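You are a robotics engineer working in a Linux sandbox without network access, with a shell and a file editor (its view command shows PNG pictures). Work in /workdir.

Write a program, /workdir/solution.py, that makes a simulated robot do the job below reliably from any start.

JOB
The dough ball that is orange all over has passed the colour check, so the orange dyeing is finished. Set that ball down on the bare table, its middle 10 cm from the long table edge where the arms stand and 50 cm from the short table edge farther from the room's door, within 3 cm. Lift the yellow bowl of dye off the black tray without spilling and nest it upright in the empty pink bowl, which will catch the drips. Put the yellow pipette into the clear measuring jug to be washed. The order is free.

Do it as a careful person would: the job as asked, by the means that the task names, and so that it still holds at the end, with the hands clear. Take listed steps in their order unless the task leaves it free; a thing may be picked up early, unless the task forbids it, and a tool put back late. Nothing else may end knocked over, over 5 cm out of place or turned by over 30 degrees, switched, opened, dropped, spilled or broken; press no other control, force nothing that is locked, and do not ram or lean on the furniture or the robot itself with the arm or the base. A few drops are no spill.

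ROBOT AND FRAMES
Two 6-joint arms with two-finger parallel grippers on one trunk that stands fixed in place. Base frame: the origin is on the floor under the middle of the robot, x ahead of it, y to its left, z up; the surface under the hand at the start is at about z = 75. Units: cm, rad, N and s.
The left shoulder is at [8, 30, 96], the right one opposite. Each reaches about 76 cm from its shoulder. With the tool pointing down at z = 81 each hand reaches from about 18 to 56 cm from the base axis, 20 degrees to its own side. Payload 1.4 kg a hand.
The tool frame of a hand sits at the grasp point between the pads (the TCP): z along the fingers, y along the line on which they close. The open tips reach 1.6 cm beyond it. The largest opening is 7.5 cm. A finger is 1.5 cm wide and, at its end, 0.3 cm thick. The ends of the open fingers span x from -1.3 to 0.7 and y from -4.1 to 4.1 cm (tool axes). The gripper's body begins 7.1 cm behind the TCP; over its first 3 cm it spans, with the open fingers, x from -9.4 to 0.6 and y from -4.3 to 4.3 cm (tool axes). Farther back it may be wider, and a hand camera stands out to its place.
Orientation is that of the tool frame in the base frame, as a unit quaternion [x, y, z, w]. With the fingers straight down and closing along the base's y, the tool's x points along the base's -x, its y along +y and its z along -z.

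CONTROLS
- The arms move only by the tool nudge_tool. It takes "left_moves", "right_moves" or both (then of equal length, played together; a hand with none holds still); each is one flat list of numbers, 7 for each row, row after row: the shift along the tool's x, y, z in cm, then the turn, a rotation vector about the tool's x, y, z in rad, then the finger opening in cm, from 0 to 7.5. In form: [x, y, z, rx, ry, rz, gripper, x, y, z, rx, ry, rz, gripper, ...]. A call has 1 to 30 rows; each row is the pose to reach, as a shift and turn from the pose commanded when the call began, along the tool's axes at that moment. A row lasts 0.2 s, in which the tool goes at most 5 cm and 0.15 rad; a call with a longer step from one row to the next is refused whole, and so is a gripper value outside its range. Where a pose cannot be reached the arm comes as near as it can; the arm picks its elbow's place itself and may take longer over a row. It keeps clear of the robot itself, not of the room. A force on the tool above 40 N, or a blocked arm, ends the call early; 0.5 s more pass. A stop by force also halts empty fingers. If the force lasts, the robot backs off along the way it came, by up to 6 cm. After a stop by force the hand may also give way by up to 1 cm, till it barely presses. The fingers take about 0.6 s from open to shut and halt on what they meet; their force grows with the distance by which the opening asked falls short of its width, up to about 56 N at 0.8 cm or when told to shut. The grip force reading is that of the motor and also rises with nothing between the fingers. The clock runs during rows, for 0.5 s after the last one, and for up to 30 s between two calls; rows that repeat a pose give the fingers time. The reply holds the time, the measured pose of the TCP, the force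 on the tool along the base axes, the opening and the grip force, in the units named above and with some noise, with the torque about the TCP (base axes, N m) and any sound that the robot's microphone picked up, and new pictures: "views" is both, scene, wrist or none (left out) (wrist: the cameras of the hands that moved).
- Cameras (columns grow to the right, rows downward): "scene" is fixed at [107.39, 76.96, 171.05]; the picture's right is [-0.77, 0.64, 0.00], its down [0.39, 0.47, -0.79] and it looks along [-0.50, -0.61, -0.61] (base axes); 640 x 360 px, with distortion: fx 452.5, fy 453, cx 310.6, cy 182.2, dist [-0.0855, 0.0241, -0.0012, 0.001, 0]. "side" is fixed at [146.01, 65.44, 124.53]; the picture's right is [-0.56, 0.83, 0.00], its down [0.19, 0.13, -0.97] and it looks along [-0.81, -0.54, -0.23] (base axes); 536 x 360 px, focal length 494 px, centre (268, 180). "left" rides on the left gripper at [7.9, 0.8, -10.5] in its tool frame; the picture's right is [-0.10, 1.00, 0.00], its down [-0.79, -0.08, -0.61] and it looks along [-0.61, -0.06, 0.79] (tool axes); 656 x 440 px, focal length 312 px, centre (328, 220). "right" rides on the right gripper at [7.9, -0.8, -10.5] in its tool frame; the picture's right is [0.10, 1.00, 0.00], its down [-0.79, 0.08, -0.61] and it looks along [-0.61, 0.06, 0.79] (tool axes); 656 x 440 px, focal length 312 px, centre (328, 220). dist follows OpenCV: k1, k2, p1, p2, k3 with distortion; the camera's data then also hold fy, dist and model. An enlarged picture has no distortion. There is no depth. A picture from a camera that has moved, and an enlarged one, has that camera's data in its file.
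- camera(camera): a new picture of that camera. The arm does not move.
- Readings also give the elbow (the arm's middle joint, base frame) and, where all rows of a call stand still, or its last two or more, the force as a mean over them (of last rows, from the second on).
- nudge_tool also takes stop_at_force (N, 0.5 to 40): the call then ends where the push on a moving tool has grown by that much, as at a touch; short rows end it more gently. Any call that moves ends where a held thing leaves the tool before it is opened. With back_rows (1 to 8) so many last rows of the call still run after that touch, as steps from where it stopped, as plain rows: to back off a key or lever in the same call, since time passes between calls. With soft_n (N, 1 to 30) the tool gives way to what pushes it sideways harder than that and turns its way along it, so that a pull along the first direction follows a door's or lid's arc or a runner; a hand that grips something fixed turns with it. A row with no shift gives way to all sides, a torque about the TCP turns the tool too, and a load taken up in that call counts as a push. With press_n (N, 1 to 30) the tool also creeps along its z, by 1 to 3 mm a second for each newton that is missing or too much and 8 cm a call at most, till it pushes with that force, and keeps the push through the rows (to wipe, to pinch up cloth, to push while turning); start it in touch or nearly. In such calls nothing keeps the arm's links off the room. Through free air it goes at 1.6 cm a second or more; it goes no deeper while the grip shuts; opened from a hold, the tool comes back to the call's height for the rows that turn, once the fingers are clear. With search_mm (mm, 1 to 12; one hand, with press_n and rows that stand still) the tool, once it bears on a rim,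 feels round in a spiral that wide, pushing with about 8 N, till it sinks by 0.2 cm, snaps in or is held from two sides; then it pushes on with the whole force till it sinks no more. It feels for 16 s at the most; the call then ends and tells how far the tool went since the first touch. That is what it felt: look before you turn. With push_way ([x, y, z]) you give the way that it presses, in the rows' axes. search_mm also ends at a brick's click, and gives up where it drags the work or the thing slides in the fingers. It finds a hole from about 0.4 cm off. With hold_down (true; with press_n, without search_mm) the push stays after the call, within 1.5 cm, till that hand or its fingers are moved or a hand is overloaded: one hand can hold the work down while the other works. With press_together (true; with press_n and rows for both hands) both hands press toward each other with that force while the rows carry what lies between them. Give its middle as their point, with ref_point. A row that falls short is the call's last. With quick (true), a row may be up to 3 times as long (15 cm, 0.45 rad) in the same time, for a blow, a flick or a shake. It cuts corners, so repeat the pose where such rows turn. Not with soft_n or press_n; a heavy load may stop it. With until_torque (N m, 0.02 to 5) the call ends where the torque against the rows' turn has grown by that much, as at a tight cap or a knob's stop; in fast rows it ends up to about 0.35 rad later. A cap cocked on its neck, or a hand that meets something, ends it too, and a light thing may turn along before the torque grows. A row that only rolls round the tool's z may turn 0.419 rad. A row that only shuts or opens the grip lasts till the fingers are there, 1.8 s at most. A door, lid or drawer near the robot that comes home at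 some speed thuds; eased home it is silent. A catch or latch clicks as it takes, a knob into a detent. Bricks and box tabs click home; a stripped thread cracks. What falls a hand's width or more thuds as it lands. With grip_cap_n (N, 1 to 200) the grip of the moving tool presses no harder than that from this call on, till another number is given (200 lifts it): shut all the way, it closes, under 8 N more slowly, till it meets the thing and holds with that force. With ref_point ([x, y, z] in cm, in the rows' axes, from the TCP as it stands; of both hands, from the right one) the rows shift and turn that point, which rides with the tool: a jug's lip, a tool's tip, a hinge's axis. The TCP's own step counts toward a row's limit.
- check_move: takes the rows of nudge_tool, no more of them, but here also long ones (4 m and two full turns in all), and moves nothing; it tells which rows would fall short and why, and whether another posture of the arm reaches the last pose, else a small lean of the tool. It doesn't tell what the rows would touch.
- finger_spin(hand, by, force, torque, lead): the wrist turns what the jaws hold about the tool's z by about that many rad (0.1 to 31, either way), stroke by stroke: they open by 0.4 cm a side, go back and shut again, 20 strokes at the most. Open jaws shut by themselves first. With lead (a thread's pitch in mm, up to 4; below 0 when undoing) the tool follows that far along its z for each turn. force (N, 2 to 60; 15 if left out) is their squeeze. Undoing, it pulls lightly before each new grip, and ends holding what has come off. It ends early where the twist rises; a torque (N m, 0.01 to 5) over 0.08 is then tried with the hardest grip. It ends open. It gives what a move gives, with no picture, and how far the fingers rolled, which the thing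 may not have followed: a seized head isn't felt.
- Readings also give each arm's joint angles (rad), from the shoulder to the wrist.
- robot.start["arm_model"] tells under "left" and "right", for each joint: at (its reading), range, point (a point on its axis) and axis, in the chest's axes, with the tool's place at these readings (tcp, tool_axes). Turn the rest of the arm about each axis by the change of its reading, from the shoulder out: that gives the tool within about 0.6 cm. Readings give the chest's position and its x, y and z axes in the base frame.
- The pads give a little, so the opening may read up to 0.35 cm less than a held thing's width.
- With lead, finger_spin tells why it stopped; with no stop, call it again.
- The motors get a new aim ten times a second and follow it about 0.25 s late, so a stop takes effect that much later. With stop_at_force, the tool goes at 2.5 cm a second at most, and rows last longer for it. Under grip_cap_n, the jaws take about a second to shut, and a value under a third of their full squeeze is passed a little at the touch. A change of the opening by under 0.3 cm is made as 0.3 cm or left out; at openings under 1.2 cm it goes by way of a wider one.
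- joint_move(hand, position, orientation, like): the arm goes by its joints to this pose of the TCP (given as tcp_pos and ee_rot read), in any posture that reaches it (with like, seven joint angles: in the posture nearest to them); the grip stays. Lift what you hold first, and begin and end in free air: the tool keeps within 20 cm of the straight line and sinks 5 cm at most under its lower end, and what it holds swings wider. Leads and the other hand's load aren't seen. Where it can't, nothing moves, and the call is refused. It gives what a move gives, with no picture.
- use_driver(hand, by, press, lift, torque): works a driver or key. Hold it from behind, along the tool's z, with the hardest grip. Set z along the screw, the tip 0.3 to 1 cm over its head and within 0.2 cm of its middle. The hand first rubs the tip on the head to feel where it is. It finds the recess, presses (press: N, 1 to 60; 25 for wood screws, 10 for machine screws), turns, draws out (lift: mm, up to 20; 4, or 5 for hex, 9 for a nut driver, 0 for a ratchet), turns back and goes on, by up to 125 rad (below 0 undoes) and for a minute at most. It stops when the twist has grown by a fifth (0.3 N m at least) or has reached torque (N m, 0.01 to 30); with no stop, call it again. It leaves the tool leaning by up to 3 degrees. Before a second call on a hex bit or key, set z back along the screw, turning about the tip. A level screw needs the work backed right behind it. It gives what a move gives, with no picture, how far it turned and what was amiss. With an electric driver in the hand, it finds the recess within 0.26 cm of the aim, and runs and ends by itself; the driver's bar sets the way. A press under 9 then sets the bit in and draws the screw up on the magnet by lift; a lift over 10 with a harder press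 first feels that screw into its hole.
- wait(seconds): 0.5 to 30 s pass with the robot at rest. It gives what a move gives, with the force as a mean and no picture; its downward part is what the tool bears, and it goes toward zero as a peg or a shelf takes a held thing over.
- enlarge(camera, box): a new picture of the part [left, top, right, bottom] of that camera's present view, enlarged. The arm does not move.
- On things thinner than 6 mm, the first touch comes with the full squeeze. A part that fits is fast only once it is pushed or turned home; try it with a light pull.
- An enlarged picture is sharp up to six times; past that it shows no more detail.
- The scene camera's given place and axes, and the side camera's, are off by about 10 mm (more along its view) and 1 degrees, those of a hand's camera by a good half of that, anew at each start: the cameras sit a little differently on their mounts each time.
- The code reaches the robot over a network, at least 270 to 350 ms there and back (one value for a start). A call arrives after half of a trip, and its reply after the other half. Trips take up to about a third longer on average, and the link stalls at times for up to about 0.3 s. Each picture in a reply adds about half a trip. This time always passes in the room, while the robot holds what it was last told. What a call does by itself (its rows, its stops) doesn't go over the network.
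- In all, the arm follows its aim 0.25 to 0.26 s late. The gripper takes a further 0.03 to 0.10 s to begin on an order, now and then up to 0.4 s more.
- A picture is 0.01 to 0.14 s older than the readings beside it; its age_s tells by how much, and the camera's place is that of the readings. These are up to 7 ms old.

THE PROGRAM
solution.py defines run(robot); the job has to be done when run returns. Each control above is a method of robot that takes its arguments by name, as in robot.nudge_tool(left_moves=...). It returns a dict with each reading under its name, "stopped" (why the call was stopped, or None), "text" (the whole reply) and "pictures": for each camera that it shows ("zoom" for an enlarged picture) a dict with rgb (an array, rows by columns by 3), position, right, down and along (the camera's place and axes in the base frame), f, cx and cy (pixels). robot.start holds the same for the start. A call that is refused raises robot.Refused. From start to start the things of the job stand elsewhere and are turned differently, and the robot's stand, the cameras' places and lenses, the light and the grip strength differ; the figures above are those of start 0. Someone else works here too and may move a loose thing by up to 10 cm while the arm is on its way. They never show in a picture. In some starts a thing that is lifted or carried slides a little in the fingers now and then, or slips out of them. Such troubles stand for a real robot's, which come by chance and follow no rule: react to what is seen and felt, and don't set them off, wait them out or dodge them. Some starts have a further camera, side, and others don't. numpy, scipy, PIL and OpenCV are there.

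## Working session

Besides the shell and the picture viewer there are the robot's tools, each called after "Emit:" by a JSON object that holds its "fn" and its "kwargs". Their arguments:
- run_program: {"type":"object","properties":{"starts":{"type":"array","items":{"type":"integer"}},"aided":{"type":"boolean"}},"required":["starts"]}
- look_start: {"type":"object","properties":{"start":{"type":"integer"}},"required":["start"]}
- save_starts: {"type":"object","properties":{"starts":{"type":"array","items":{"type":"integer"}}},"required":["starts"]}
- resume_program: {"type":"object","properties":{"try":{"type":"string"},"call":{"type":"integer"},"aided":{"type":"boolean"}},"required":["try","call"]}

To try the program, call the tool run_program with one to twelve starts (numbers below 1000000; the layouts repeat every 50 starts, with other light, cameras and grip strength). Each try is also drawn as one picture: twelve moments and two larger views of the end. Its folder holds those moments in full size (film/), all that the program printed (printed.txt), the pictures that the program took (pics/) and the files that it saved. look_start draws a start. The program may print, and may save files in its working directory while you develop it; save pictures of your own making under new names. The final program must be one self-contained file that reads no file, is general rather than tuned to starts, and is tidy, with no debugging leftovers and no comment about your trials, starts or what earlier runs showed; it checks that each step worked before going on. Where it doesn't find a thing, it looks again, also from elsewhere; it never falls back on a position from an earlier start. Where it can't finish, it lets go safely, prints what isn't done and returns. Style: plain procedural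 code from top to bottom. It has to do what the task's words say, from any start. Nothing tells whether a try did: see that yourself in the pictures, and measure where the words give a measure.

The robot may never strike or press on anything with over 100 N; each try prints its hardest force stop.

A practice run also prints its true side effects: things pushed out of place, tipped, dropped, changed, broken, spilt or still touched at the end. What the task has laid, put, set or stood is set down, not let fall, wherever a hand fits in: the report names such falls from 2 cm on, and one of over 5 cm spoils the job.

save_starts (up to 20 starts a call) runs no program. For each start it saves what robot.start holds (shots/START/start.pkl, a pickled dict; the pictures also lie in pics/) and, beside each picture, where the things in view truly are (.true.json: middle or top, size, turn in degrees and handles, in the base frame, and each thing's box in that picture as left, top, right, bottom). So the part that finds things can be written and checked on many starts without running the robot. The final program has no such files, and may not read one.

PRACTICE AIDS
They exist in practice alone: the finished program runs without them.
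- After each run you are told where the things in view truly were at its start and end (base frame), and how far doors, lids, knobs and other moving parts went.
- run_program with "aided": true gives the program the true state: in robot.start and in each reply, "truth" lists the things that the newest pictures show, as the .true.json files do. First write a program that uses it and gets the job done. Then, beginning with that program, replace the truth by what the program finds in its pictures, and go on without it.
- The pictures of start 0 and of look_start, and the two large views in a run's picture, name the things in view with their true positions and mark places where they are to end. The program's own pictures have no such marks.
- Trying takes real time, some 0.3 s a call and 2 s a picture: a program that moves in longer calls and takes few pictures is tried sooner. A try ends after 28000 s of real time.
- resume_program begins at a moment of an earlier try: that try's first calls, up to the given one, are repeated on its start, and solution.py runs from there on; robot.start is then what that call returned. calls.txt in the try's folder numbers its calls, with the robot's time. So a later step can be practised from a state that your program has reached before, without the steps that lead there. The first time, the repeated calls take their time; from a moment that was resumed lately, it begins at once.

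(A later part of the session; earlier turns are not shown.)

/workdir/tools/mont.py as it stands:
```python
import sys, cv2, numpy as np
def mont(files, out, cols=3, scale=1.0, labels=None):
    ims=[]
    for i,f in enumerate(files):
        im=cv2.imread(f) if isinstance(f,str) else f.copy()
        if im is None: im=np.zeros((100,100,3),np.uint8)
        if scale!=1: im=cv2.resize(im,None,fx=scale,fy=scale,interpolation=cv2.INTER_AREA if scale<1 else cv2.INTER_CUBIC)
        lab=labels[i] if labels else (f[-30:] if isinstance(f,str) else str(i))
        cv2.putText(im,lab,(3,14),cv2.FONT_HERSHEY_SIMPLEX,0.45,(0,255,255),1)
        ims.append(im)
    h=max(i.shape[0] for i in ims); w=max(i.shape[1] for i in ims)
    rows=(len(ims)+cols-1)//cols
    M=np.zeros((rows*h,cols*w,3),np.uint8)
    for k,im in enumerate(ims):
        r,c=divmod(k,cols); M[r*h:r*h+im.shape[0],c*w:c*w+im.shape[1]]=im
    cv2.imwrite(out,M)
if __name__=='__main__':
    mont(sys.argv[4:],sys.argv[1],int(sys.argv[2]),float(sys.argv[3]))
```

View /workdir/out/m.png

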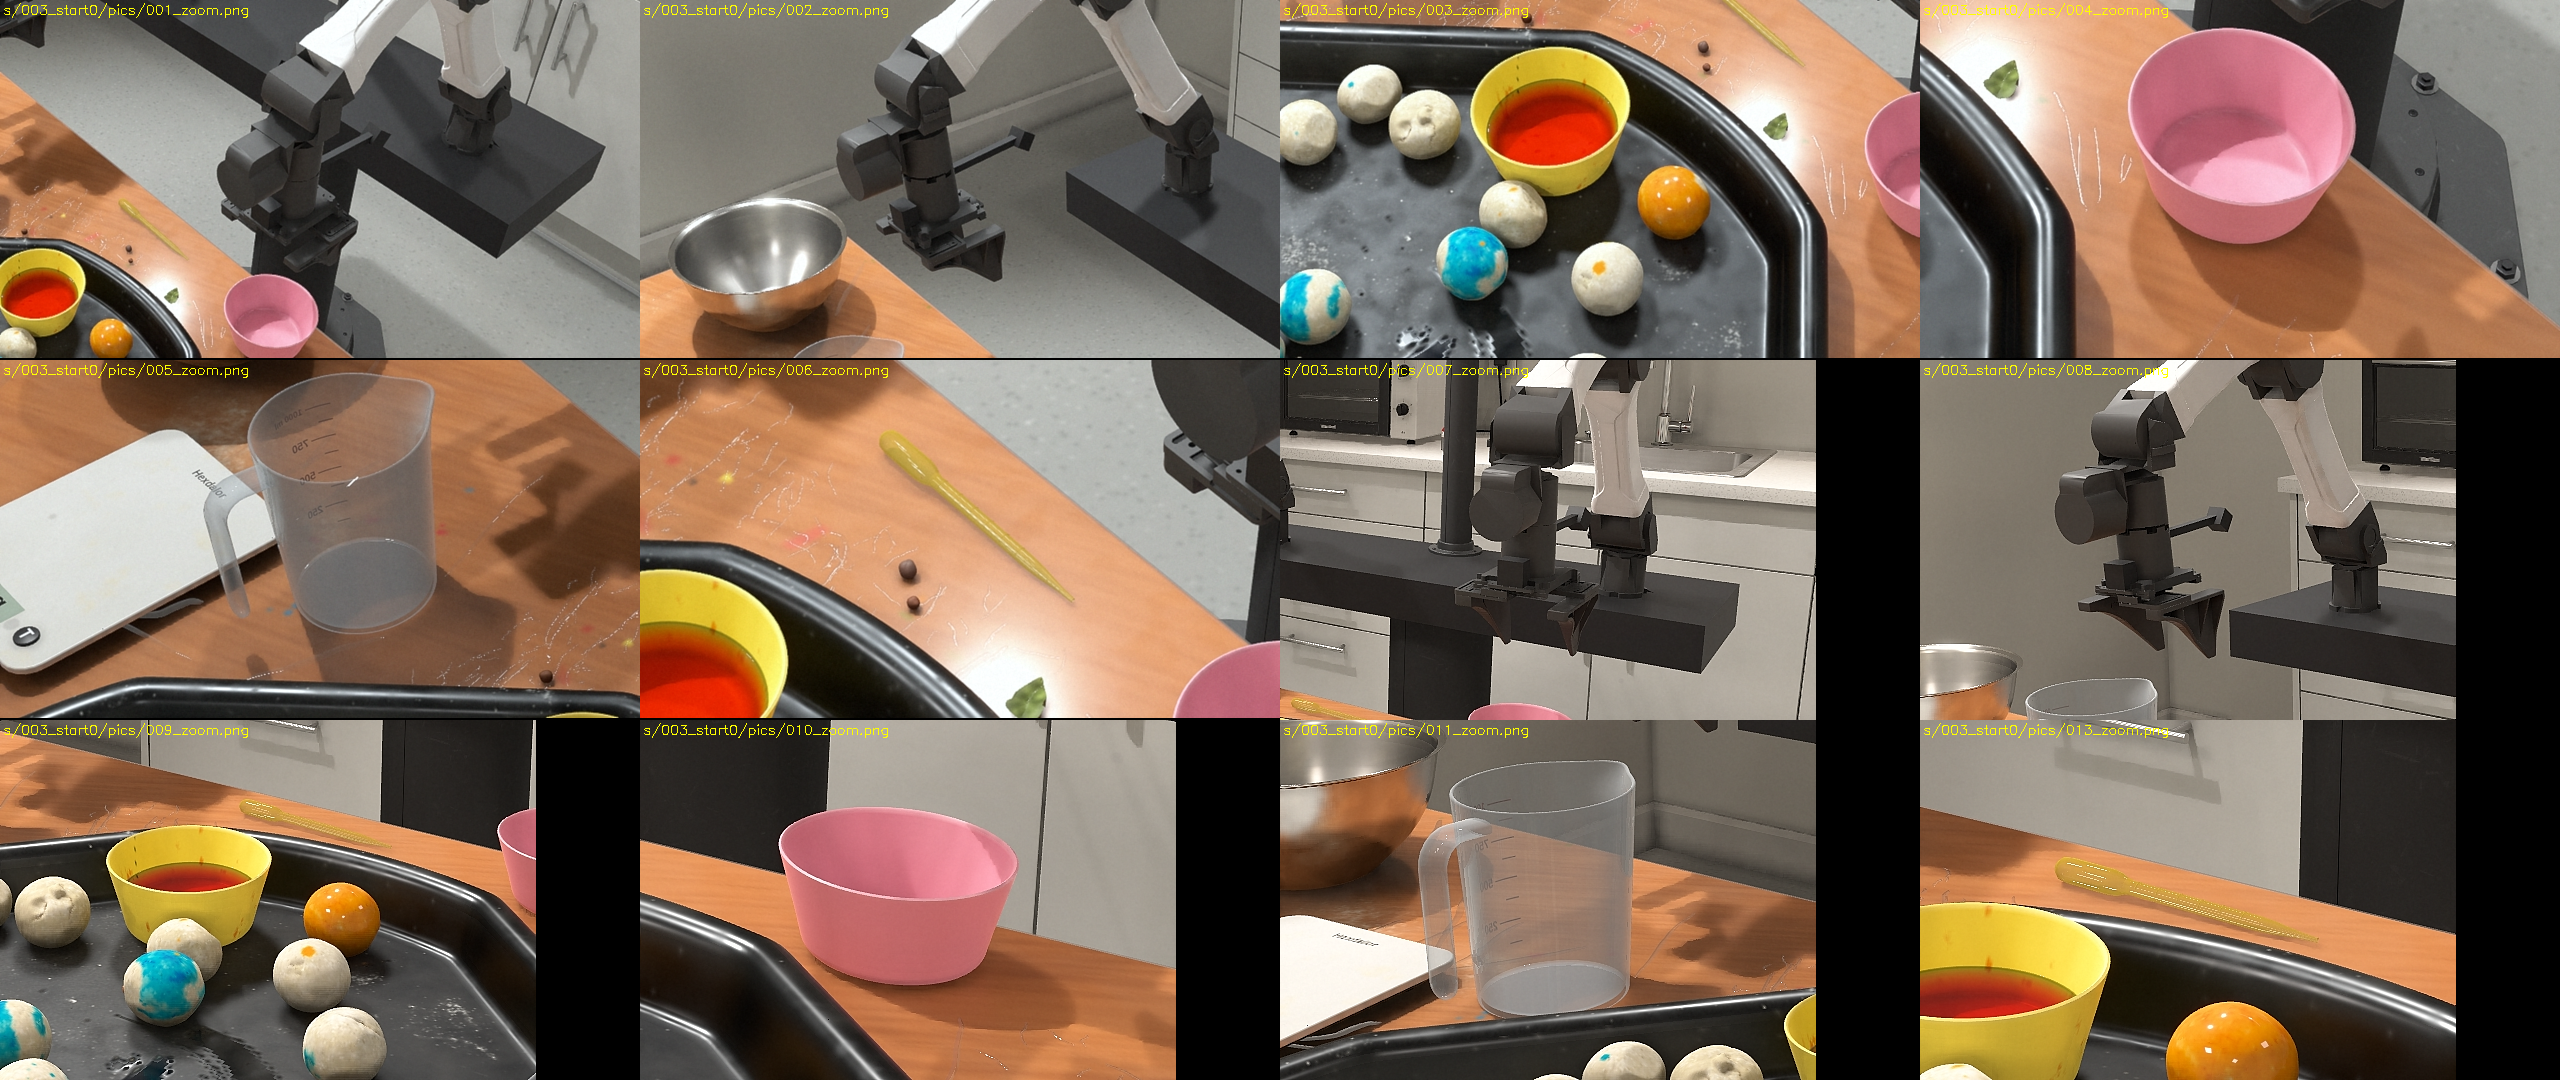

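```bash
cd /workdir; cat > tools/lib.py <<'E'
import json,pickle,cv2,numpy as np,os,glob
from scipy.spatial.transform import Rotation as Rot
def loadpic(path):
    p=json.load(open(path[:-4]+'.json'))
    for k in ('position','right','down','along','dist'):
        if k in p: p[k]=np.array(p[k],float)
    p['rgb']=cv2.imread(path)[:,:,::-1].copy()
    return p
def proj(p,X):
    d=np.atleast_2d(np.array(X,float))-p['position']
    z=d@p['along']; x=d@p['right']/z; y=d@p['down']/z
    if 'dist' in p:
        k1,k2,p1,p2,k3=p['dist']; r2=x*x+y*y; s=1+k1*r2+k2*r2**2+k3*r2**3
        x,y=x*s+2*p1*x*y+p2*(r2+2*x*x), y*s+p1*(r2+2*y*y)+2*p2*x*y
    return np.c_[x*p['f']+p['cx'],y*p.get('fy',p['f'])+p['cy']]
def truth(s,cam='scene'):
    return json.load(open(f'/workdir/shots/{s}/pics/000_{cam}.true.json'))['things']
def start(s):
    return pickle.load(open(f'/workdir/shots/{s}/start.pkl','rb'))
E
cat > /tmp/a.py <<'E'
import sys; sys.path.insert(0,'tools')
from lib import *; from mont import mont
d=start(0); ims=[]
for f,h in (('002','right'),('008','right'),('007','left')):
    p=loadpic(f'runs/003_start0/pics/{f}_zoom.png')
    P=np.array(d[h+'_tcp_pos']); R=Rot.from_quat(d[h+'_ee_rot']).as_matrix()
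    im=cv2.resize(p['rgb'][:,:,::-1],None,fx=2,fy=2,interpolation=cv2.INTER_CUBIC)
    im=(255*(im/255.)**0.6).astype(np.uint8)
    pts=[(0,0,0),(0,3.9,1.6),(0,-3.9,1.6),(7.9,-.8,-10.5),(-4.3,0,-13.1),(-4.3,0,-24),(-8.3,0,-16.7)]+[(x,y,z) for x in(-9.4,.6) for y in (-4.3,4.3) for z in (-7.1,)]
    for i,u in enumerate(proj(p,P+np.array(pts)@R.T)):
        cv2.circle(im,tuple(int(v) for v in u*2),3,(0,0,255) if i<7 else (0,255,0),-1)
    ims.append(im[60:620,250:950])
mont(ims,'out/m.png',3)
E
python3 /tmp/a.py; python3 tools/mont.py out/m2.png 2 1 runs/003_start0/pics/015_left.png runs/003_start0/pics/015_right.png
```

```text
(no output)
```

View /workdir/out/m.png

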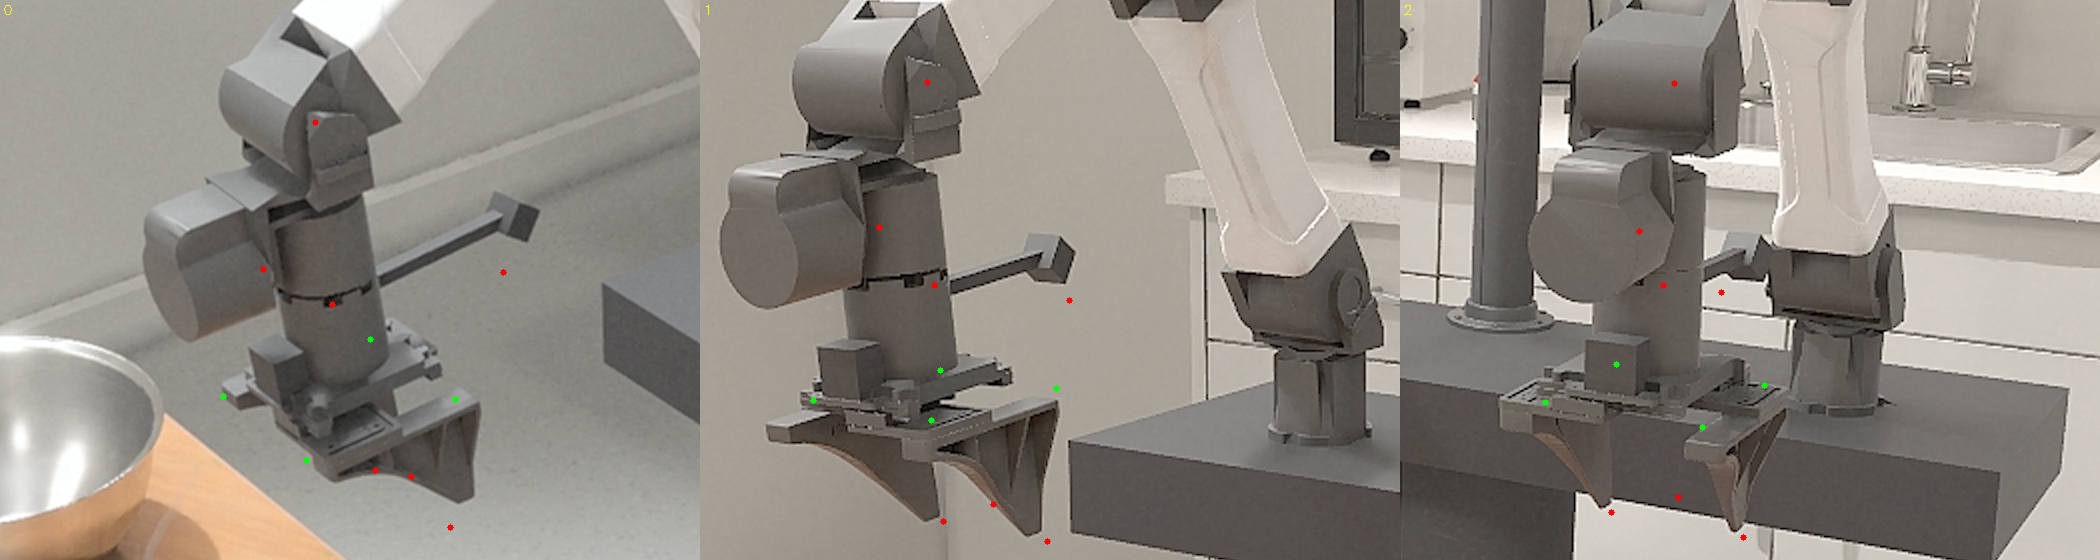

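View /workdir/out/m2.png

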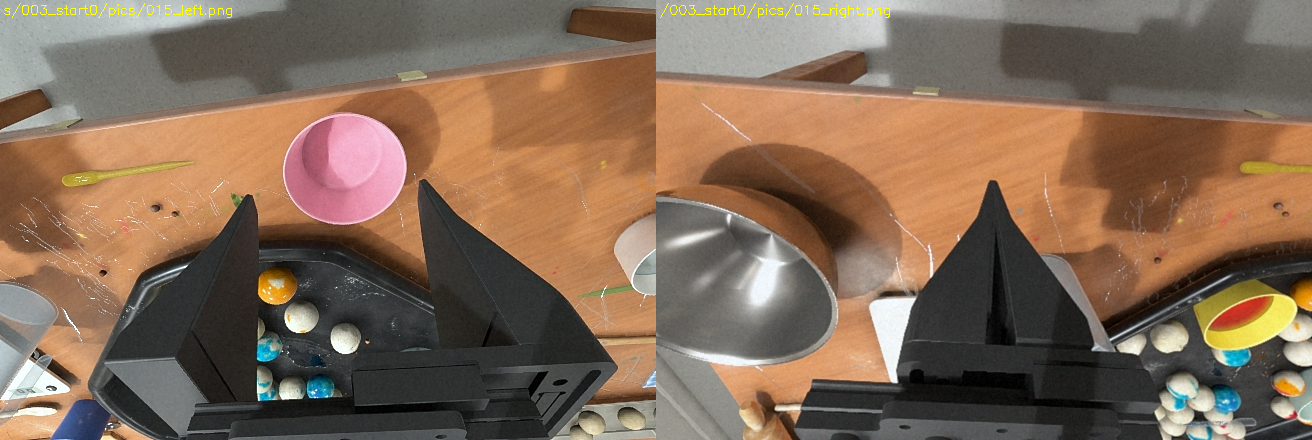

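```bash
cd /workdir; mkdir -p src; cat > src/kin0.py <<'E'
import numpy as np, pickle
from scipy.spatial.transform import Rotation as Rot
def tool_frame(azimuth, tilt, roll=0.0):
    a, t, r = np.radians([azimuth, tilt, roll])
    down = np.diag([-1.0, 1.0, -1.0])
    return Rot.from_euler('z', a).as_matrix() @ Rot.from_euler('y', -t).as_matrix() @ down @ Rot.from_euler('z', r).as_matrix()
def reach_margin(hand, P, R):
    side = 1 if hand=='left' else -1
    C = P - 16.66*R[:,2] - 4.33*R[:,0]
    d = C[:2]-np.array([6,30*side]); az=np.arctan2(d[1],d[0])
    e=np.array([np.cos(az),np.sin(az),0]); n=np.array([-e[1],e[0],0]); z=R[:,2]
    yaw=np.arcsin(z@n); link=np.arctan2(z[2],z@e)
    w=np.array([np.hypot(*d)-2,C[2]-96])-7.38*np.array([np.cos(link),np.sin(link)])
    D=np.hypot(*w)
    c=np.clip((D*D-26.4**2-25.22**2)/(2*26.4*25.22),-1,1); bend=np.arccos(c)
    up=np.arctan2(w[1],w[0])+np.arctan2(25.22*np.sin(bend),26.4+25.22*np.cos(bend))
    pitch=(up-bend)-link-0.246
    a=np.sin(link)*e-np.cos(link)*np.array([0,0,1.])
    roll=np.arctan2(np.cross(a,R[:,0])@z,a@R[:,0])
    return dict(D=D,q=np.round([az,1.571-up,bend+0.24,pitch,yaw,roll],3))
def pose(r,h): return np.array(r[h+'_tcp_pos']),Rot.from_quat(r[h+'_ee_rot']).as_matrix()
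def rows(P0,R0,P1,R1,g,step=3.0,turn=0.1):
    dv=R0.T@(P1-P0); rv=Rot.from_matrix(R0.T@R1).as_rotvec()
    n=int(min(30,max(2,np.ceil(np.linalg.norm(dv)/step),np.ceil(np.linalg.norm(rv)/turn))))
    out=[]
    for k in range(1,n+1): out+=list(dv*k/n)+list(rv*k/n)+[g]
    return [float(v) for v in out]
E
cat src/kin0.py > solution.py; cat >> solution.py <<'E'
def run(robot):
    r=robot.start; log=[r]
    cmd={h:pose(r,h) for h in ('left','right')}
    def go(h,P,az,t,roll=0,g=7.5):
        P=np.array(P,float);R=tool_frame(az,t,roll)
        print(h,P,az,t,roll,reach_margin(h,P,R))
        r=robot.nudge_tool(**{h+'_moves':rows(*cmd[h],P,R,g)},views='wrist')
        cmd[h]=(P,R); Pm,Rm=pose(r,h)
        print('   err',np.round(Pm-P,2),np.round(np.degrees(Rot.from_matrix(Rm@R.T).as_rotvec()),1),r[h+'_joint angles'],r[h+'_force'],r['stopped'])
        r['hand']=h; log.append(r)
    go('left',[40,30,96],0,0,0,0)
    go('left',[46,22,96],-10,0)
    go('left',[44,12,96],-25,0)
    go('left',[52,12,96],-25,10)
    go('left',[56,18,92],-15,20)
    go('left',[60,18,88],-15,30)
    go('left',[56,8,90],-25,25,80)
    go('left',[56,8,90],-25,25,-80)
    go('left',[46,4,86],-35,20,0)
    go('left',[46,14,86],-20,10,60)
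    go('left',[40,30,96],0,0,0)
    go('right',[40,-30,96],0,0,0,0)
    go('right',[42,-12,98],25,0)
    go('right',[44,-2,96],35,10)
    go('right',[50,4,92],35,25)
    go('right',[46,2,86],35,20,-60)
    go('right',[46,2,86],35,20,60)
    go('right',[42,-12,100],25,10)
    go('right',[52,-22,102],10,20)
    go('right',[42,-40,102],-15,10)
    go('right',[36,-56,102],-40,10)
    go('right',[40,-30,96],0,0,0)
    pickle.dump(log,open('log.pkl','wb'))
    print(log[3]['truth'])
E
```

```text
(no output)
```

Emit:
{"fn": "run_program", "kwargs": {"starts": [0,3], "aided": true}}

```text
start 0: the program ran to its end; ended at 60 s after 22 calls; force stops 0; side effects: none; picture: runs/004_start0/film.png
truly, at the start (base frame, cm): all-orange dough ball middle [63.0, 20.0, 77.7], turned 90.0 degrees; craft table middle [102.0, 20.0, 37.5], turned 90.0 degrees; plastic bowl middle [66.0, 9.0, 78.0], turned 90.0 degrees; plastic bowl middle [46.2, 30.7, 77.7], turned 88.0 degrees; yellow pipette middle [45.0, 7.3, 75.5], turned -90.0 degrees; measuring jug middle [65.5, -20.0, 82.2], turned 0.0 degrees; scrap of dried leaf middle [50.8, 18.2, 75.2], turned 90.0 degrees; dark dried chickpea middle [51.3, 9.8, 75.3], turned 90.0 degrees; dark dried chickpea middle [50.1, 7.9, 75.4], turned 90.0 degrees; steel mixing bowl middle [57.0, -54.0, 80.2], turned 90.0 degrees; yellow pipette bulb middle [45.4, 1.9, 75.7], slid to -0.0 (shut 0.0, open 0.6); orange-dotted dough ball middle [70.5, 22.0, 77.4], turned 90.0 degrees; dark dried chickpea middle [59.4, -4.1, 75.4], turned 90.0 degrees; lid middle [47.5, 67.0, 86.1], turned 98.0 degrees; orange-flecked dough ball middle [72.5, 13.2, 77.4], turned 90.0 degrees; dye bottle middle [47.5, 67.0, 80.8],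 turned 98.0 degrees
truly, at the end (base frame, cm): all-orange dough ball middle [63.0, 20.0, 77.7], turned 90.0 degrees; craft table middle [102.0, 20.0, 37.5], turned 90.0 degrees; plastic bowl middle [66.0, 9.0, 78.0], turned 90.0 degrees; plastic bowl middle [46.2, 30.7, 77.7], turned 88.0 degrees; yellow pipette middle [45.0, 7.3, 75.5], turned -90.0 degrees; measuring jug middle [65.5, -20.0, 82.2], turned 0.0 degrees; scrap of dried leaf middle [50.8, 18.2, 75.2], turned 90.0 degrees; steel mixing bowl middle [57.0, -54.0, 80.2], turned 90.0 degrees; dark dried chickpea middle [51.3, 9.8, 75.3], turned 90.0 degrees; dark dried chickpea middle [50.1, 7.9, 75.4], turned 90.0 degrees; lid middle [47.5, 67.0, 86.1], turned 98.0 degrees; yellow pipette bulb middle [45.4, 1.9, 75.7], slid to -0.0 (shut 0.0, open 0.6); dye bottle middle [47.5, 67.0, 80.8], turned 98.0 degrees; dark dried chickpea middle [59.4, -4.1, 75.4], turned 90.0 degrees; orange-dotted dough ball middle [70.5, 22.0, 77.4], turned 90.0 degrees; kitchen scale middle [77.0, -34.5, 75.9], turned 94.0 degrees
truly, parts that move: yellow pipette bulb slides from 0 (shut) to 6 (open) mm: -0 at the start, -0 to -0 on the way, -0 at the end; red-stained pipette bulb slides from 0 (shut) to 6 (open) mm: -0 at the start, -0 to -0 on the way, -0 at the end
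4(43.563637359614496), 'q': array([0.   , 0.435, 1.373, 1.328, 0.   , 0.   ])}
   err [-1.51 -2.25 -0.34] [-0.1 -0.2 -3.1] [-0.068, 0.375, 0.0, 1.47, 1.293, 1.571, -0.014] [-9.6, -0.3, -4.1] None
[{'name': 'all-orange dough ball', 'centre': [63.0, 20.0, 77.7], 'size': [5.4, 5.1, 4.8], 'yaw': 90.0, 'tilt': 0, 'foot_top_z': [75.3, 80.1]}, {'name': 'craft table', 'centre': [102.0, 20.0, 37.5], 'size': [184.0, 124.0, 75.0], 'yaw': 90.0, 'tilt': 0, 'foot_top_z': [0.0, 75.0]}, {'name': 'plastic bowl', 'centre': [66.0, 9.0, 78.0], 'size': [11.9, 11.7, 5.5], 'yaw': 90.0, 'tilt': 0, 'foot_top_z': [75.3, 80.8]}, {'name': 'plastic bowl', 'centre': [46.2, 30.7, 77.7], 'size': [11.6, 11.4, 5.5], 'yaw': 88.0, 'tilt': 0, 'foot_top_z': [75.0, 80.5]}, {'name': 'yellow pipette', 'centre': [45.0, 7.3, 75.5], 'size': [14.8, 1.0, 1.3], 'yaw': -90.0, 'tilt': 2, 'foot_top_z': [74.6, 76.4]}, {'name': 'measuring jug', 'centre': [65.5, -20.0, 82.2], 'size': [17.3, 12.0, 14.5], 'yaw': 0.0, 'tilt': 0, 'foot_top_z': [75.0, 89.5], 'handles': [[73.5, -20.0, 83.0]]}, {'name': 'scrap of dried leaf', 'centre': [50.8, 18.2, 75.2], 'size': [1.9, 2.7, 0.4], 'yaw': 90.0, 'tilt': 0, 'foot_top_z': [75.0, 75.4]}, {'name': 'dark dried chickpea', 'centre': [51.3, 9.8, 75.3], 'size': [0.7, 0.7, 0.6], 'yaw': 90.0, 'tilt': 0, 'foot_top_z': [75.0, 75.6]}, {'name': 'dark dried chickpea', 'centre': [50.1, 7.9, 75.4], 'size': [1.0, 0.9, 0.9], 'yaw': 90.0, 'tilt': 0, 'foot_top_z': [75.0, 75.9]}, {'name': 'yellow pipette bulb', 'centre': [45.4, 1.9, 75.7], 'handles': [[45.8, 1.9, 75.7]], 'moves': 'slides', 'axis': [-1.0, -0.01, 0.0], 'now': -0.0, 'shut_open': [0.0, 0.6]}, {'name': 'steel mixing bowl', 'centre': [57.0, -54.0, 80.2], 'size': [22.0, 21.7, 10.5], 'yaw': 90.0, 'tilt': 0, 'foot_top_z': [75.0, 85.5]}, {'name': 'orange-dotted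 dough ball', 'centre': [70.5, 22.0, 77.4], 'size': [5.0, 5.0, 4.2], 'yaw': 90.0, 'tilt': 0, 'foot_top_z': [75.3, 79.5]}, {'name': 'orange-flecked dough ball', 'centre': [72.5, 13.2, 77.4], 'size': [5.2, 4.6, 4.1], 'yaw': 90.0, 'tilt': 0, 'foot_top_z': [75.3, 79.4]}, {'name': 'dented dough ball', 'centre': [73.0, 2.1, 77.6], 'size': [5.1, 5.4, 4.5], 'yaw': 90.0, 'tilt': 0, 'foot_top_z': [75.3, 79.8]}, {'name': 'blue-patched dough ball', 'centre': [77.2, 14.9, 77.5], 'size': [5.4, 4.9, 4.3], 'yaw': 90.0, 'tilt': 0, 'foot_top_z': [75.3, 79.6]}, {'name': 'split dough ball', 'centre': [77.1, 28.1, 77.4], 'size': [4.8, 5.0, 4.2], 'yaw': 90.0, 'tilt': 0, 'foot_top_z': [75.3, 79.5]}]

start 3: the program ran to its end; ended at 61 s after 22 calls; force stops 0; side effects: none; picture: runs/004_start3/film.png
truly, at the start (base frame, cm): all-orange dough ball middle [63.0, 20.0, 77.7], turned 90.0 degrees; craft table middle [102.0, 20.0, 37.5], turned 90.0 degrees; plastic bowl middle [66.0, 9.0, 78.0], turned 90.0 degrees; plastic bowl middle [46.1, 34.8, 77.7], turned 89.0 degrees; yellow pipette middle [42.1, -6.1, 75.5], turned 84.0 degrees; measuring jug middle [65.5, -20.0, 82.2], turned 0.0 degrees; scrap of dried leaf middle [50.8, 18.2, 75.2], turned 90.0 degrees; dark dried chickpea middle [51.3, 9.8, 75.3], turned 90.0 degrees; dark dried chickpea middle [50.1, 7.9, 75.4], turned 90.0 degrees; steel mixing bowl middle [57.0, -54.0, 80.2], turned 90.0 degrees; yellow pipette bulb middle [42.3, -0.7, 75.7], slid to -0.0 (shut 0.0, open 0.6); orange-dotted dough ball middle [70.5, 22.0, 77.4], turned 90.0 degrees; dark dried chickpea middle [59.4, -4.1, 75.4], turned 90.0 degrees; lid middle [47.5, 67.0, 86.1], turned 98.0 degrees; orange-flecked dough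 ball middle [72.5, 13.2, 77.4], turned 90.0 degrees; dye bottle middle [47.5, 67.0, 80.8], turned 98.0 degrees
truly, at the end (base frame, cm): all-orange dough ball middle [63.0, 20.0, 77.7], turned 90.0 degrees; craft table middle [102.0, 20.0, 37.5], turned 90.0 degrees; plastic bowl middle [66.0, 9.0, 78.0], turned 90.0 degrees; plastic bowl middle [46.1, 34.8, 77.7], turned 89.0 degrees; yellow pipette middle [42.1, -6.1, 75.5], turned 84.0 degrees; measuring jug middle [65.5, -20.0, 82.2], turned 0.0 degrees; scrap of dried leaf middle [50.8, 18.2, 75.2], turned 90.0 degrees; steel mixing bowl middle [57.0, -54.0, 80.2], turned 90.0 degrees; dark dried chickpea middle [50.1, 7.9, 75.4], turned 90.0 degrees; lid middle [47.5, 67.0, 86.1], turned 98.0 degrees; yellow pipette bulb middle [42.3, -0.7, 75.7], slid to -0.0 (shut 0.0, open 0.6); dye bottle middle [47.5, 67.0, 80.8], turned 98.0 degrees; dark dried chickpea middle [59.4, -4.1, 75.4], turned 90.0 degrees; orange-dotted dough ball middle [70.5, 22.0, 77.4], turned 90.0 degrees; kitchen scale middle [77.0, -34.5, 75.9], turned 94.0 degrees; lid middle [48.7, 73.8, 86.1], turned 80.0 degrees
truly, parts that move: yellow pipette bulb slides from 0 (shut) to 6 (open) mm: -0 at the start, -0 to -0 on the way, -0 at the end
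(43.563637359614496), 'q': array([0.   , 0.435, 1.373, 1.328, 0.   , 0.   ])}
   err [-1.66 -2.76 -0.22] [ 0.1 -0.2 -3.7] [-0.082, 0.372, 0.0, 1.47, 1.297, 1.569, -0.017] [-2.2, -0.1, 0.0] None
[{'name': 'all-orange dough ball', 'centre': [63.0, 20.0, 77.7], 'size': [5.4, 5.1, 4.8], 'yaw': 90.0, 'tilt': 0, 'foot_top_z': [75.3, 80.1]}, {'name': 'craft table', 'centre': [102.0, 20.0, 37.5], 'size': [184.0, 124.0, 75.0], 'yaw': 90.0, 'tilt': 0, 'foot_top_z': [0.0, 75.0]}, {'name': 'plastic bowl', 'centre': [66.0, 9.0, 78.0], 'size': [11.9, 11.7, 5.5], 'yaw': 90.0, 'tilt': 0, 'foot_top_z': [75.3, 80.8]}, {'name': 'plastic bowl', 'centre': [46.1, 34.8, 77.7], 'size': [11.6, 11.4, 5.5], 'yaw': 89.0, 'tilt': 0, 'foot_top_z': [75.0, 80.5]}, {'name': 'yellow pipette', 'centre': [42.1, -6.1, 75.5], 'size': [14.8, 1.0, 1.3], 'yaw': 84.0, 'tilt': 2, 'foot_top_z': [74.6, 76.4]}, {'name': 'measuring jug', 'centre': [65.5, -20.0, 82.2], 'size': [17.3, 12.0, 14.5], 'yaw': 0.0, 'tilt': 0, 'foot_top_z': [75.0, 89.5], 'handles': [[73.5, -20.0, 83.0]]}, {'name': 'scrap of dried leaf', 'centre': [50.8, 18.2, 75.2], 'size': [1.9, 2.7, 0.4], 'yaw': 90.0, 'tilt': 0, 'foot_top_z': [75.0, 75.4]}, {'name': 'dark dried chickpea', 'centre': [50.1, 7.9, 75.4], 'size': [1.0, 0.9, 0.9], 'yaw': 90.0, 'tilt': 0, 'foot_top_z': [75.0, 75.9]}, {'name': 'yellow pipette bulb', 'centre': [42.3, -0.7, 75.7], 'handles': [[41.9, -0.7, 75.7]], 'moves': 'slides', 'axis': [0.99, -0.1, 0.0], 'now': -0.0, 'shut_open': [0.0, 0.6]}, {'name': 'steel mixing bowl', 'centre': [57.0, -54.0, 80.2], 'size': [22.0, 21.7, 10.5], 'yaw': 90.0, 'tilt': 0, 'foot_top_z': [75.0, 85.5]}, {'name': 'dark dried chickpea', 'centre': [59.4, -4.1, 75.4], 'size': [0.9, 0.9, 0.8], 'yaw': 90.0, 'tilt': 0, 'foot_top_z': [75.0, 75.8]}, {'name': 'orange-dotted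 dough ball', 'centre': [70.5, 22.0, 77.4], 'size': [5.0, 5.0, 4.2], 'yaw': 90.0, 'tilt': 0, 'foot_top_z': [75.3, 79.5]}, {'name': 'orange-flecked dough ball', 'centre': [72.5, 13.2, 77.4], 'size': [5.2, 4.6, 4.1], 'yaw': 90.0, 'tilt': 0, 'foot_top_z': [75.3, 79.4]}, {'name': 'dented dough ball', 'centre': [73.0, 2.1, 77.6], 'size': [5.1, 5.4, 4.5], 'yaw': 90.0, 'tilt': 0, 'foot_top_z': [75.3, 79.8]}, {'name': 'blue-patched dough ball', 'centre': [77.2, 14.9, 77.5], 'size': [5.4, 4.9, 4.3], 'yaw': 90.0, 'tilt': 0, 'foot_top_z': [75.3, 79.6]}, {'name': 'kitchen scale', 'centre': [77.0, -34.5, 75.9], 'size': [17.0, 22.0, 1.8], 'yaw': 94.0, 'tilt': 0, 'foot_top_z': [75.0, 76.8]}]
```

```bash
cd /workdir; grep -v "^\[{" runs/004_start0/printed.txt | sed 's/np.float64//; s/array//' | cut -c1-170; python3 tools/mont.py out/m.png 4 0.75 $(ls runs/004_start0/pics/0{0,1,2}*_{left,right}.png | grep -v 000_ | sed -n '2,10p;13,21p')
```

```text
left [40. 30. 96.] 0 0 0 {'D': (43.563637359614496), 'q': ([0.   , 0.435, 1.373, 1.328, 0.   , 0.   ])}
   err [-0.08 -0.02 -0.55] [ 0.5  0.9 -0.5] [0.005, 0.449, 0.0, 1.377, 1.33, 1.578, -0.002] [0.6, 0.0, -2.7] None
left [46. 22. 96.] -10 0 0 {'D': (49.36956267812423), 'q': ([-0.195,  0.773,  0.833,  1.53 ,  0.   , -0.021])}
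   err [0.1  0.15 0.14] [-0.1 -0.7  0. ] [0.192, 0.766, 0.0, 0.84, 1.525, 1.574, 0.017] [-10.0, 3.2, -3.9] None
left [44. 12. 96.] -25 0 0 {'D': (50.470644135772154), 'q': ([-0.442,  0.868,  0.663,  1.605,  0.   , -0.005])}
   err [0.8  4.21 0.07] [-0.2 -1.   6.4] [0.34, 0.777, 0.0, 0.822, 1.525, 1.573, 0.016] [-8.7, 3.9, -3.6] None
left [52. 12. 96.] -25 10 0 {'D': (53.4001850705397), 'q': ([-0.375,  1.096,  0.24 ,  1.626, -0.011,  0.061])}
   err [-2.39  4.37  0.01] [0.9 1.4 6.4] [0.305, 0.897, 0.0, 0.592, 1.508, 1.573, -0.019] [-11.9, 3.0, -5.2] None
left [56. 18. 92.] -15 20 0 {'D': (49.51817984864032), 'q': ([-0.235,  0.874,  0.813,  1.1  , -0.009,  0.025])}
   err [-4.1   5.03 -0.96] [1.6 4.5 5.7] [0.155, 0.707, 0.0, 1.133, 1.037, 1.58, -0.01] [1.4, 0.0, -0.1] None
left [60. 18. 88.] -15 30 0 {'D': (47.4817982852674), 'q': ([-0.215,  0.856,  1.047,  0.71 , -0.024,  0.041])}
   err [-4.29  5.64 -0.9 ] [1.7 4.  6.3] [0.131, 0.7, 0.0, 1.332, 0.658, 1.576, -0.026] [2.7, -0.4, 0.7] None
left [56.  8. 90.] -25 25 80 {'D': (46.140537906010096), 'q': ([-0.5  ,  0.761,  1.17 ,  0.769,  0.027,  1.339])}
   err [-2.95  5.27 -1.3 ] [1.4 4.  6.5] [0.438, 0.644, 0.0, 1.393, 0.744, 1.609, -1.286] [2.5, -2.2, -0.1] None
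left [56.  8. 90.] -25 25 -80 {'D': (46.34938340813206), 'q': ([-0.324,  0.771,  1.152,  0.779, -0.048, -1.294])}
   err [-3.07  5.19 -1.28] [2.1 4.1 5.7] [0.25, 0.641, 0.0, 1.396, 0.749, 1.545, 1.312] [6.4, -1.2, 0.5] None
left [46.  4. 86.] -35 20 0 {'D': (43.87437304227363), 'q': ([-0.575,  0.704,  1.35 ,  0.733, -0.012,  0.034])}
   err [-2.8   4.45 -0.71] [1.6 4.5 6.4] [0.518, 0.604, 0.0, 1.536, 0.735, 1.56, 0.023] [-2.7, 1.3, -0.8] None
left [46. 14. 86.] -20 10 60 {'D': (41.76823987584882), 'q': ([-0.469,  0.616,  1.497,  0.85 ,  0.021,  0.929])}
   err [-3.78  3.97 -0.25] [1.3 3.9 6.3] [0.417, 0.51, 0.0, 1.674, 0.855, 1.59, -0.869] [8.0, -3.8, -0.6] None
left [40. 30. 96.] 0 0 0 {'D': (43.563637359614496), 'q': ([0.   , 0.435, 1.373, 1.328, 0.   , 0.   ])}
   err [-4.9   3.3   0.49] [1.8 4.1 5.5] [-0.094, 0.314, 0.0, 1.534, 1.363, 1.606, 0.003] [-0.9, -0.7, -2.9] None
right [ 40. -30.  96.] 0 0 0 {'D': (43.563637359614496), 'q': ([0.   , 0.435, 1.373, 1.328, 0.   , 0.   ])}
   err [-0.07 -0.16 -0.58] [-0.2  0.9  0. ] [-0.002, 0.45, 0.0, 1.377, 1.332, 1.574, -0.002] [0.6, -0.6, -2.0] None
right [ 42. -12.  98.] 25 0 0 {'D': (49.90939480220316), 'q': ([0.461, 0.77 , 0.756, 1.609, 0.   , 0.025])}
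   err [ 0.88 -1.71 -0.28] [ 1.8 -3.7 -3.2] [0.412, 0.667, 0.0, 0.935, 1.47, 1.571, 0.031] [-6.5, -2.7, -3.3] None
right [44. -2. 96.] 35 10 0 {'D': (51.45845942789609), 'q': ([ 0.634,  0.999,  0.398,  1.564, -0.004,  0.023])}
   err [ 0.22 -2.58 -0.04] [ 0.3 -0.5 -3.4] [0.586, 0.829, 0.0, 0.719, 1.408, 1.578, 0.033] [-11.4, -8.0, -3.9] None
right [50.  4. 92.] 35 25 0 {'D': (51.27867068399374), 'q': ([ 0.661,  1.066,  0.47 ,  1.164, -0.021,  0.045])}
   err [ 0.75 -2.88 -0.06] [ 0.4 -0.5 -3.2] [0.611, 0.93, 0.0, 0.731, 1.035, 1.593, 0.051] [-2.2, -1.5, 0.4] None
right [46.  2. 86.] 35 20 -60 {'D': (45.47370214959146), 'q': ([ 0.758,  0.792,  1.226,  0.772, -0.05 , -0.909])}
   err [ 0.47 -2.61 -0.91] [-0.3  0.6 -3.4] [0.714, 0.766, 0.0, 1.307, 0.735, 1.623, -0.894] [3.4, 2.7, -0.4] None
right [46.  2. 86.] 35 20 60 {'D': (44.95722070598475), 'q': ([0.601, 0.769, 1.268, 0.75 , 0.003, 1.038])}
   err [ 0.45 -2.45 -0.86] [-0.5  0.1 -2.5] [0.557, 0.737, 0.0, 1.356, 0.705, 1.574, 1.037] [6.2, 4.8, -0.5] None
right [ 42. -12. 100.] 25 10 0 {'D': (47.72787190174909), 'q': ([ 0.463,  0.551,  1.022,  1.388, -0.005,  0.026])}
   err [-0.44 -2.16 -1.02] [-0.   0.9 -3.1] [0.415, 0.496, 0.0, 1.148, 1.337, 1.573, 0.035] [2.8, 2.2, -1.1] None
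right [ 52. -22. 102.] 10 20 0 {'D': (50.47314270689344), 'q': ([ 1.720e-01,  7.260e-01,  6.620e-01,  1.398e+00,  1.000e-03,
       -2.000e-03])}
   err [-0.91 -2.77 -0.05] [ 0.  -1.  -2.9] [0.117, 0.607, 0.0, 0.869, 1.299, 1.571, -0.007] [-12.0, -0.9, -6.2] None
right [ 42. -40. 102.] -15 10 0 {'D': (46.719198593282464), 'q': ([-0.271,  0.433,  1.119,  1.409,  0.002, -0.009])}
   err [-1.51 -2.33 -0.69] [ 0.2 -0.1 -3. ] [-0.344, 0.391, 0.0, 1.206, 1.368, 1.562, -0.03] [3.8, -0.5, 1.8] None
right [ 36. -56. 102.] -40 10 0 {'D': (48.51555912089732), 'q': ([-0.714,  0.553,  0.937,  1.471,  0.003, -0.015])}
   err [-2.76 -1.85 -0.27] [-0.2 -0.5 -3. ] [-0.796, 0.499, 0.0, 1.031, 1.426, 1.559, -0.045] [-3.3, 2.3, -0.9] None
right [ 40. -30.  96.] 0 0 0 {'D': (43.563637359614496), 'q': ([0.   , 0.435, 1.373, 1.328, 0.   , 0.   ])}
   err [-1.51 -2.25 -0.34] [-0.1 -0.2 -3.1] [-0.068, 0.375, 0.0, 1.47, 1.293, 1.571, -0.014] [-9.6, -0.3, -4.1] Nonels: cannot access 'runs/004_start0/pics/02*_left.png': No such file or directory
```

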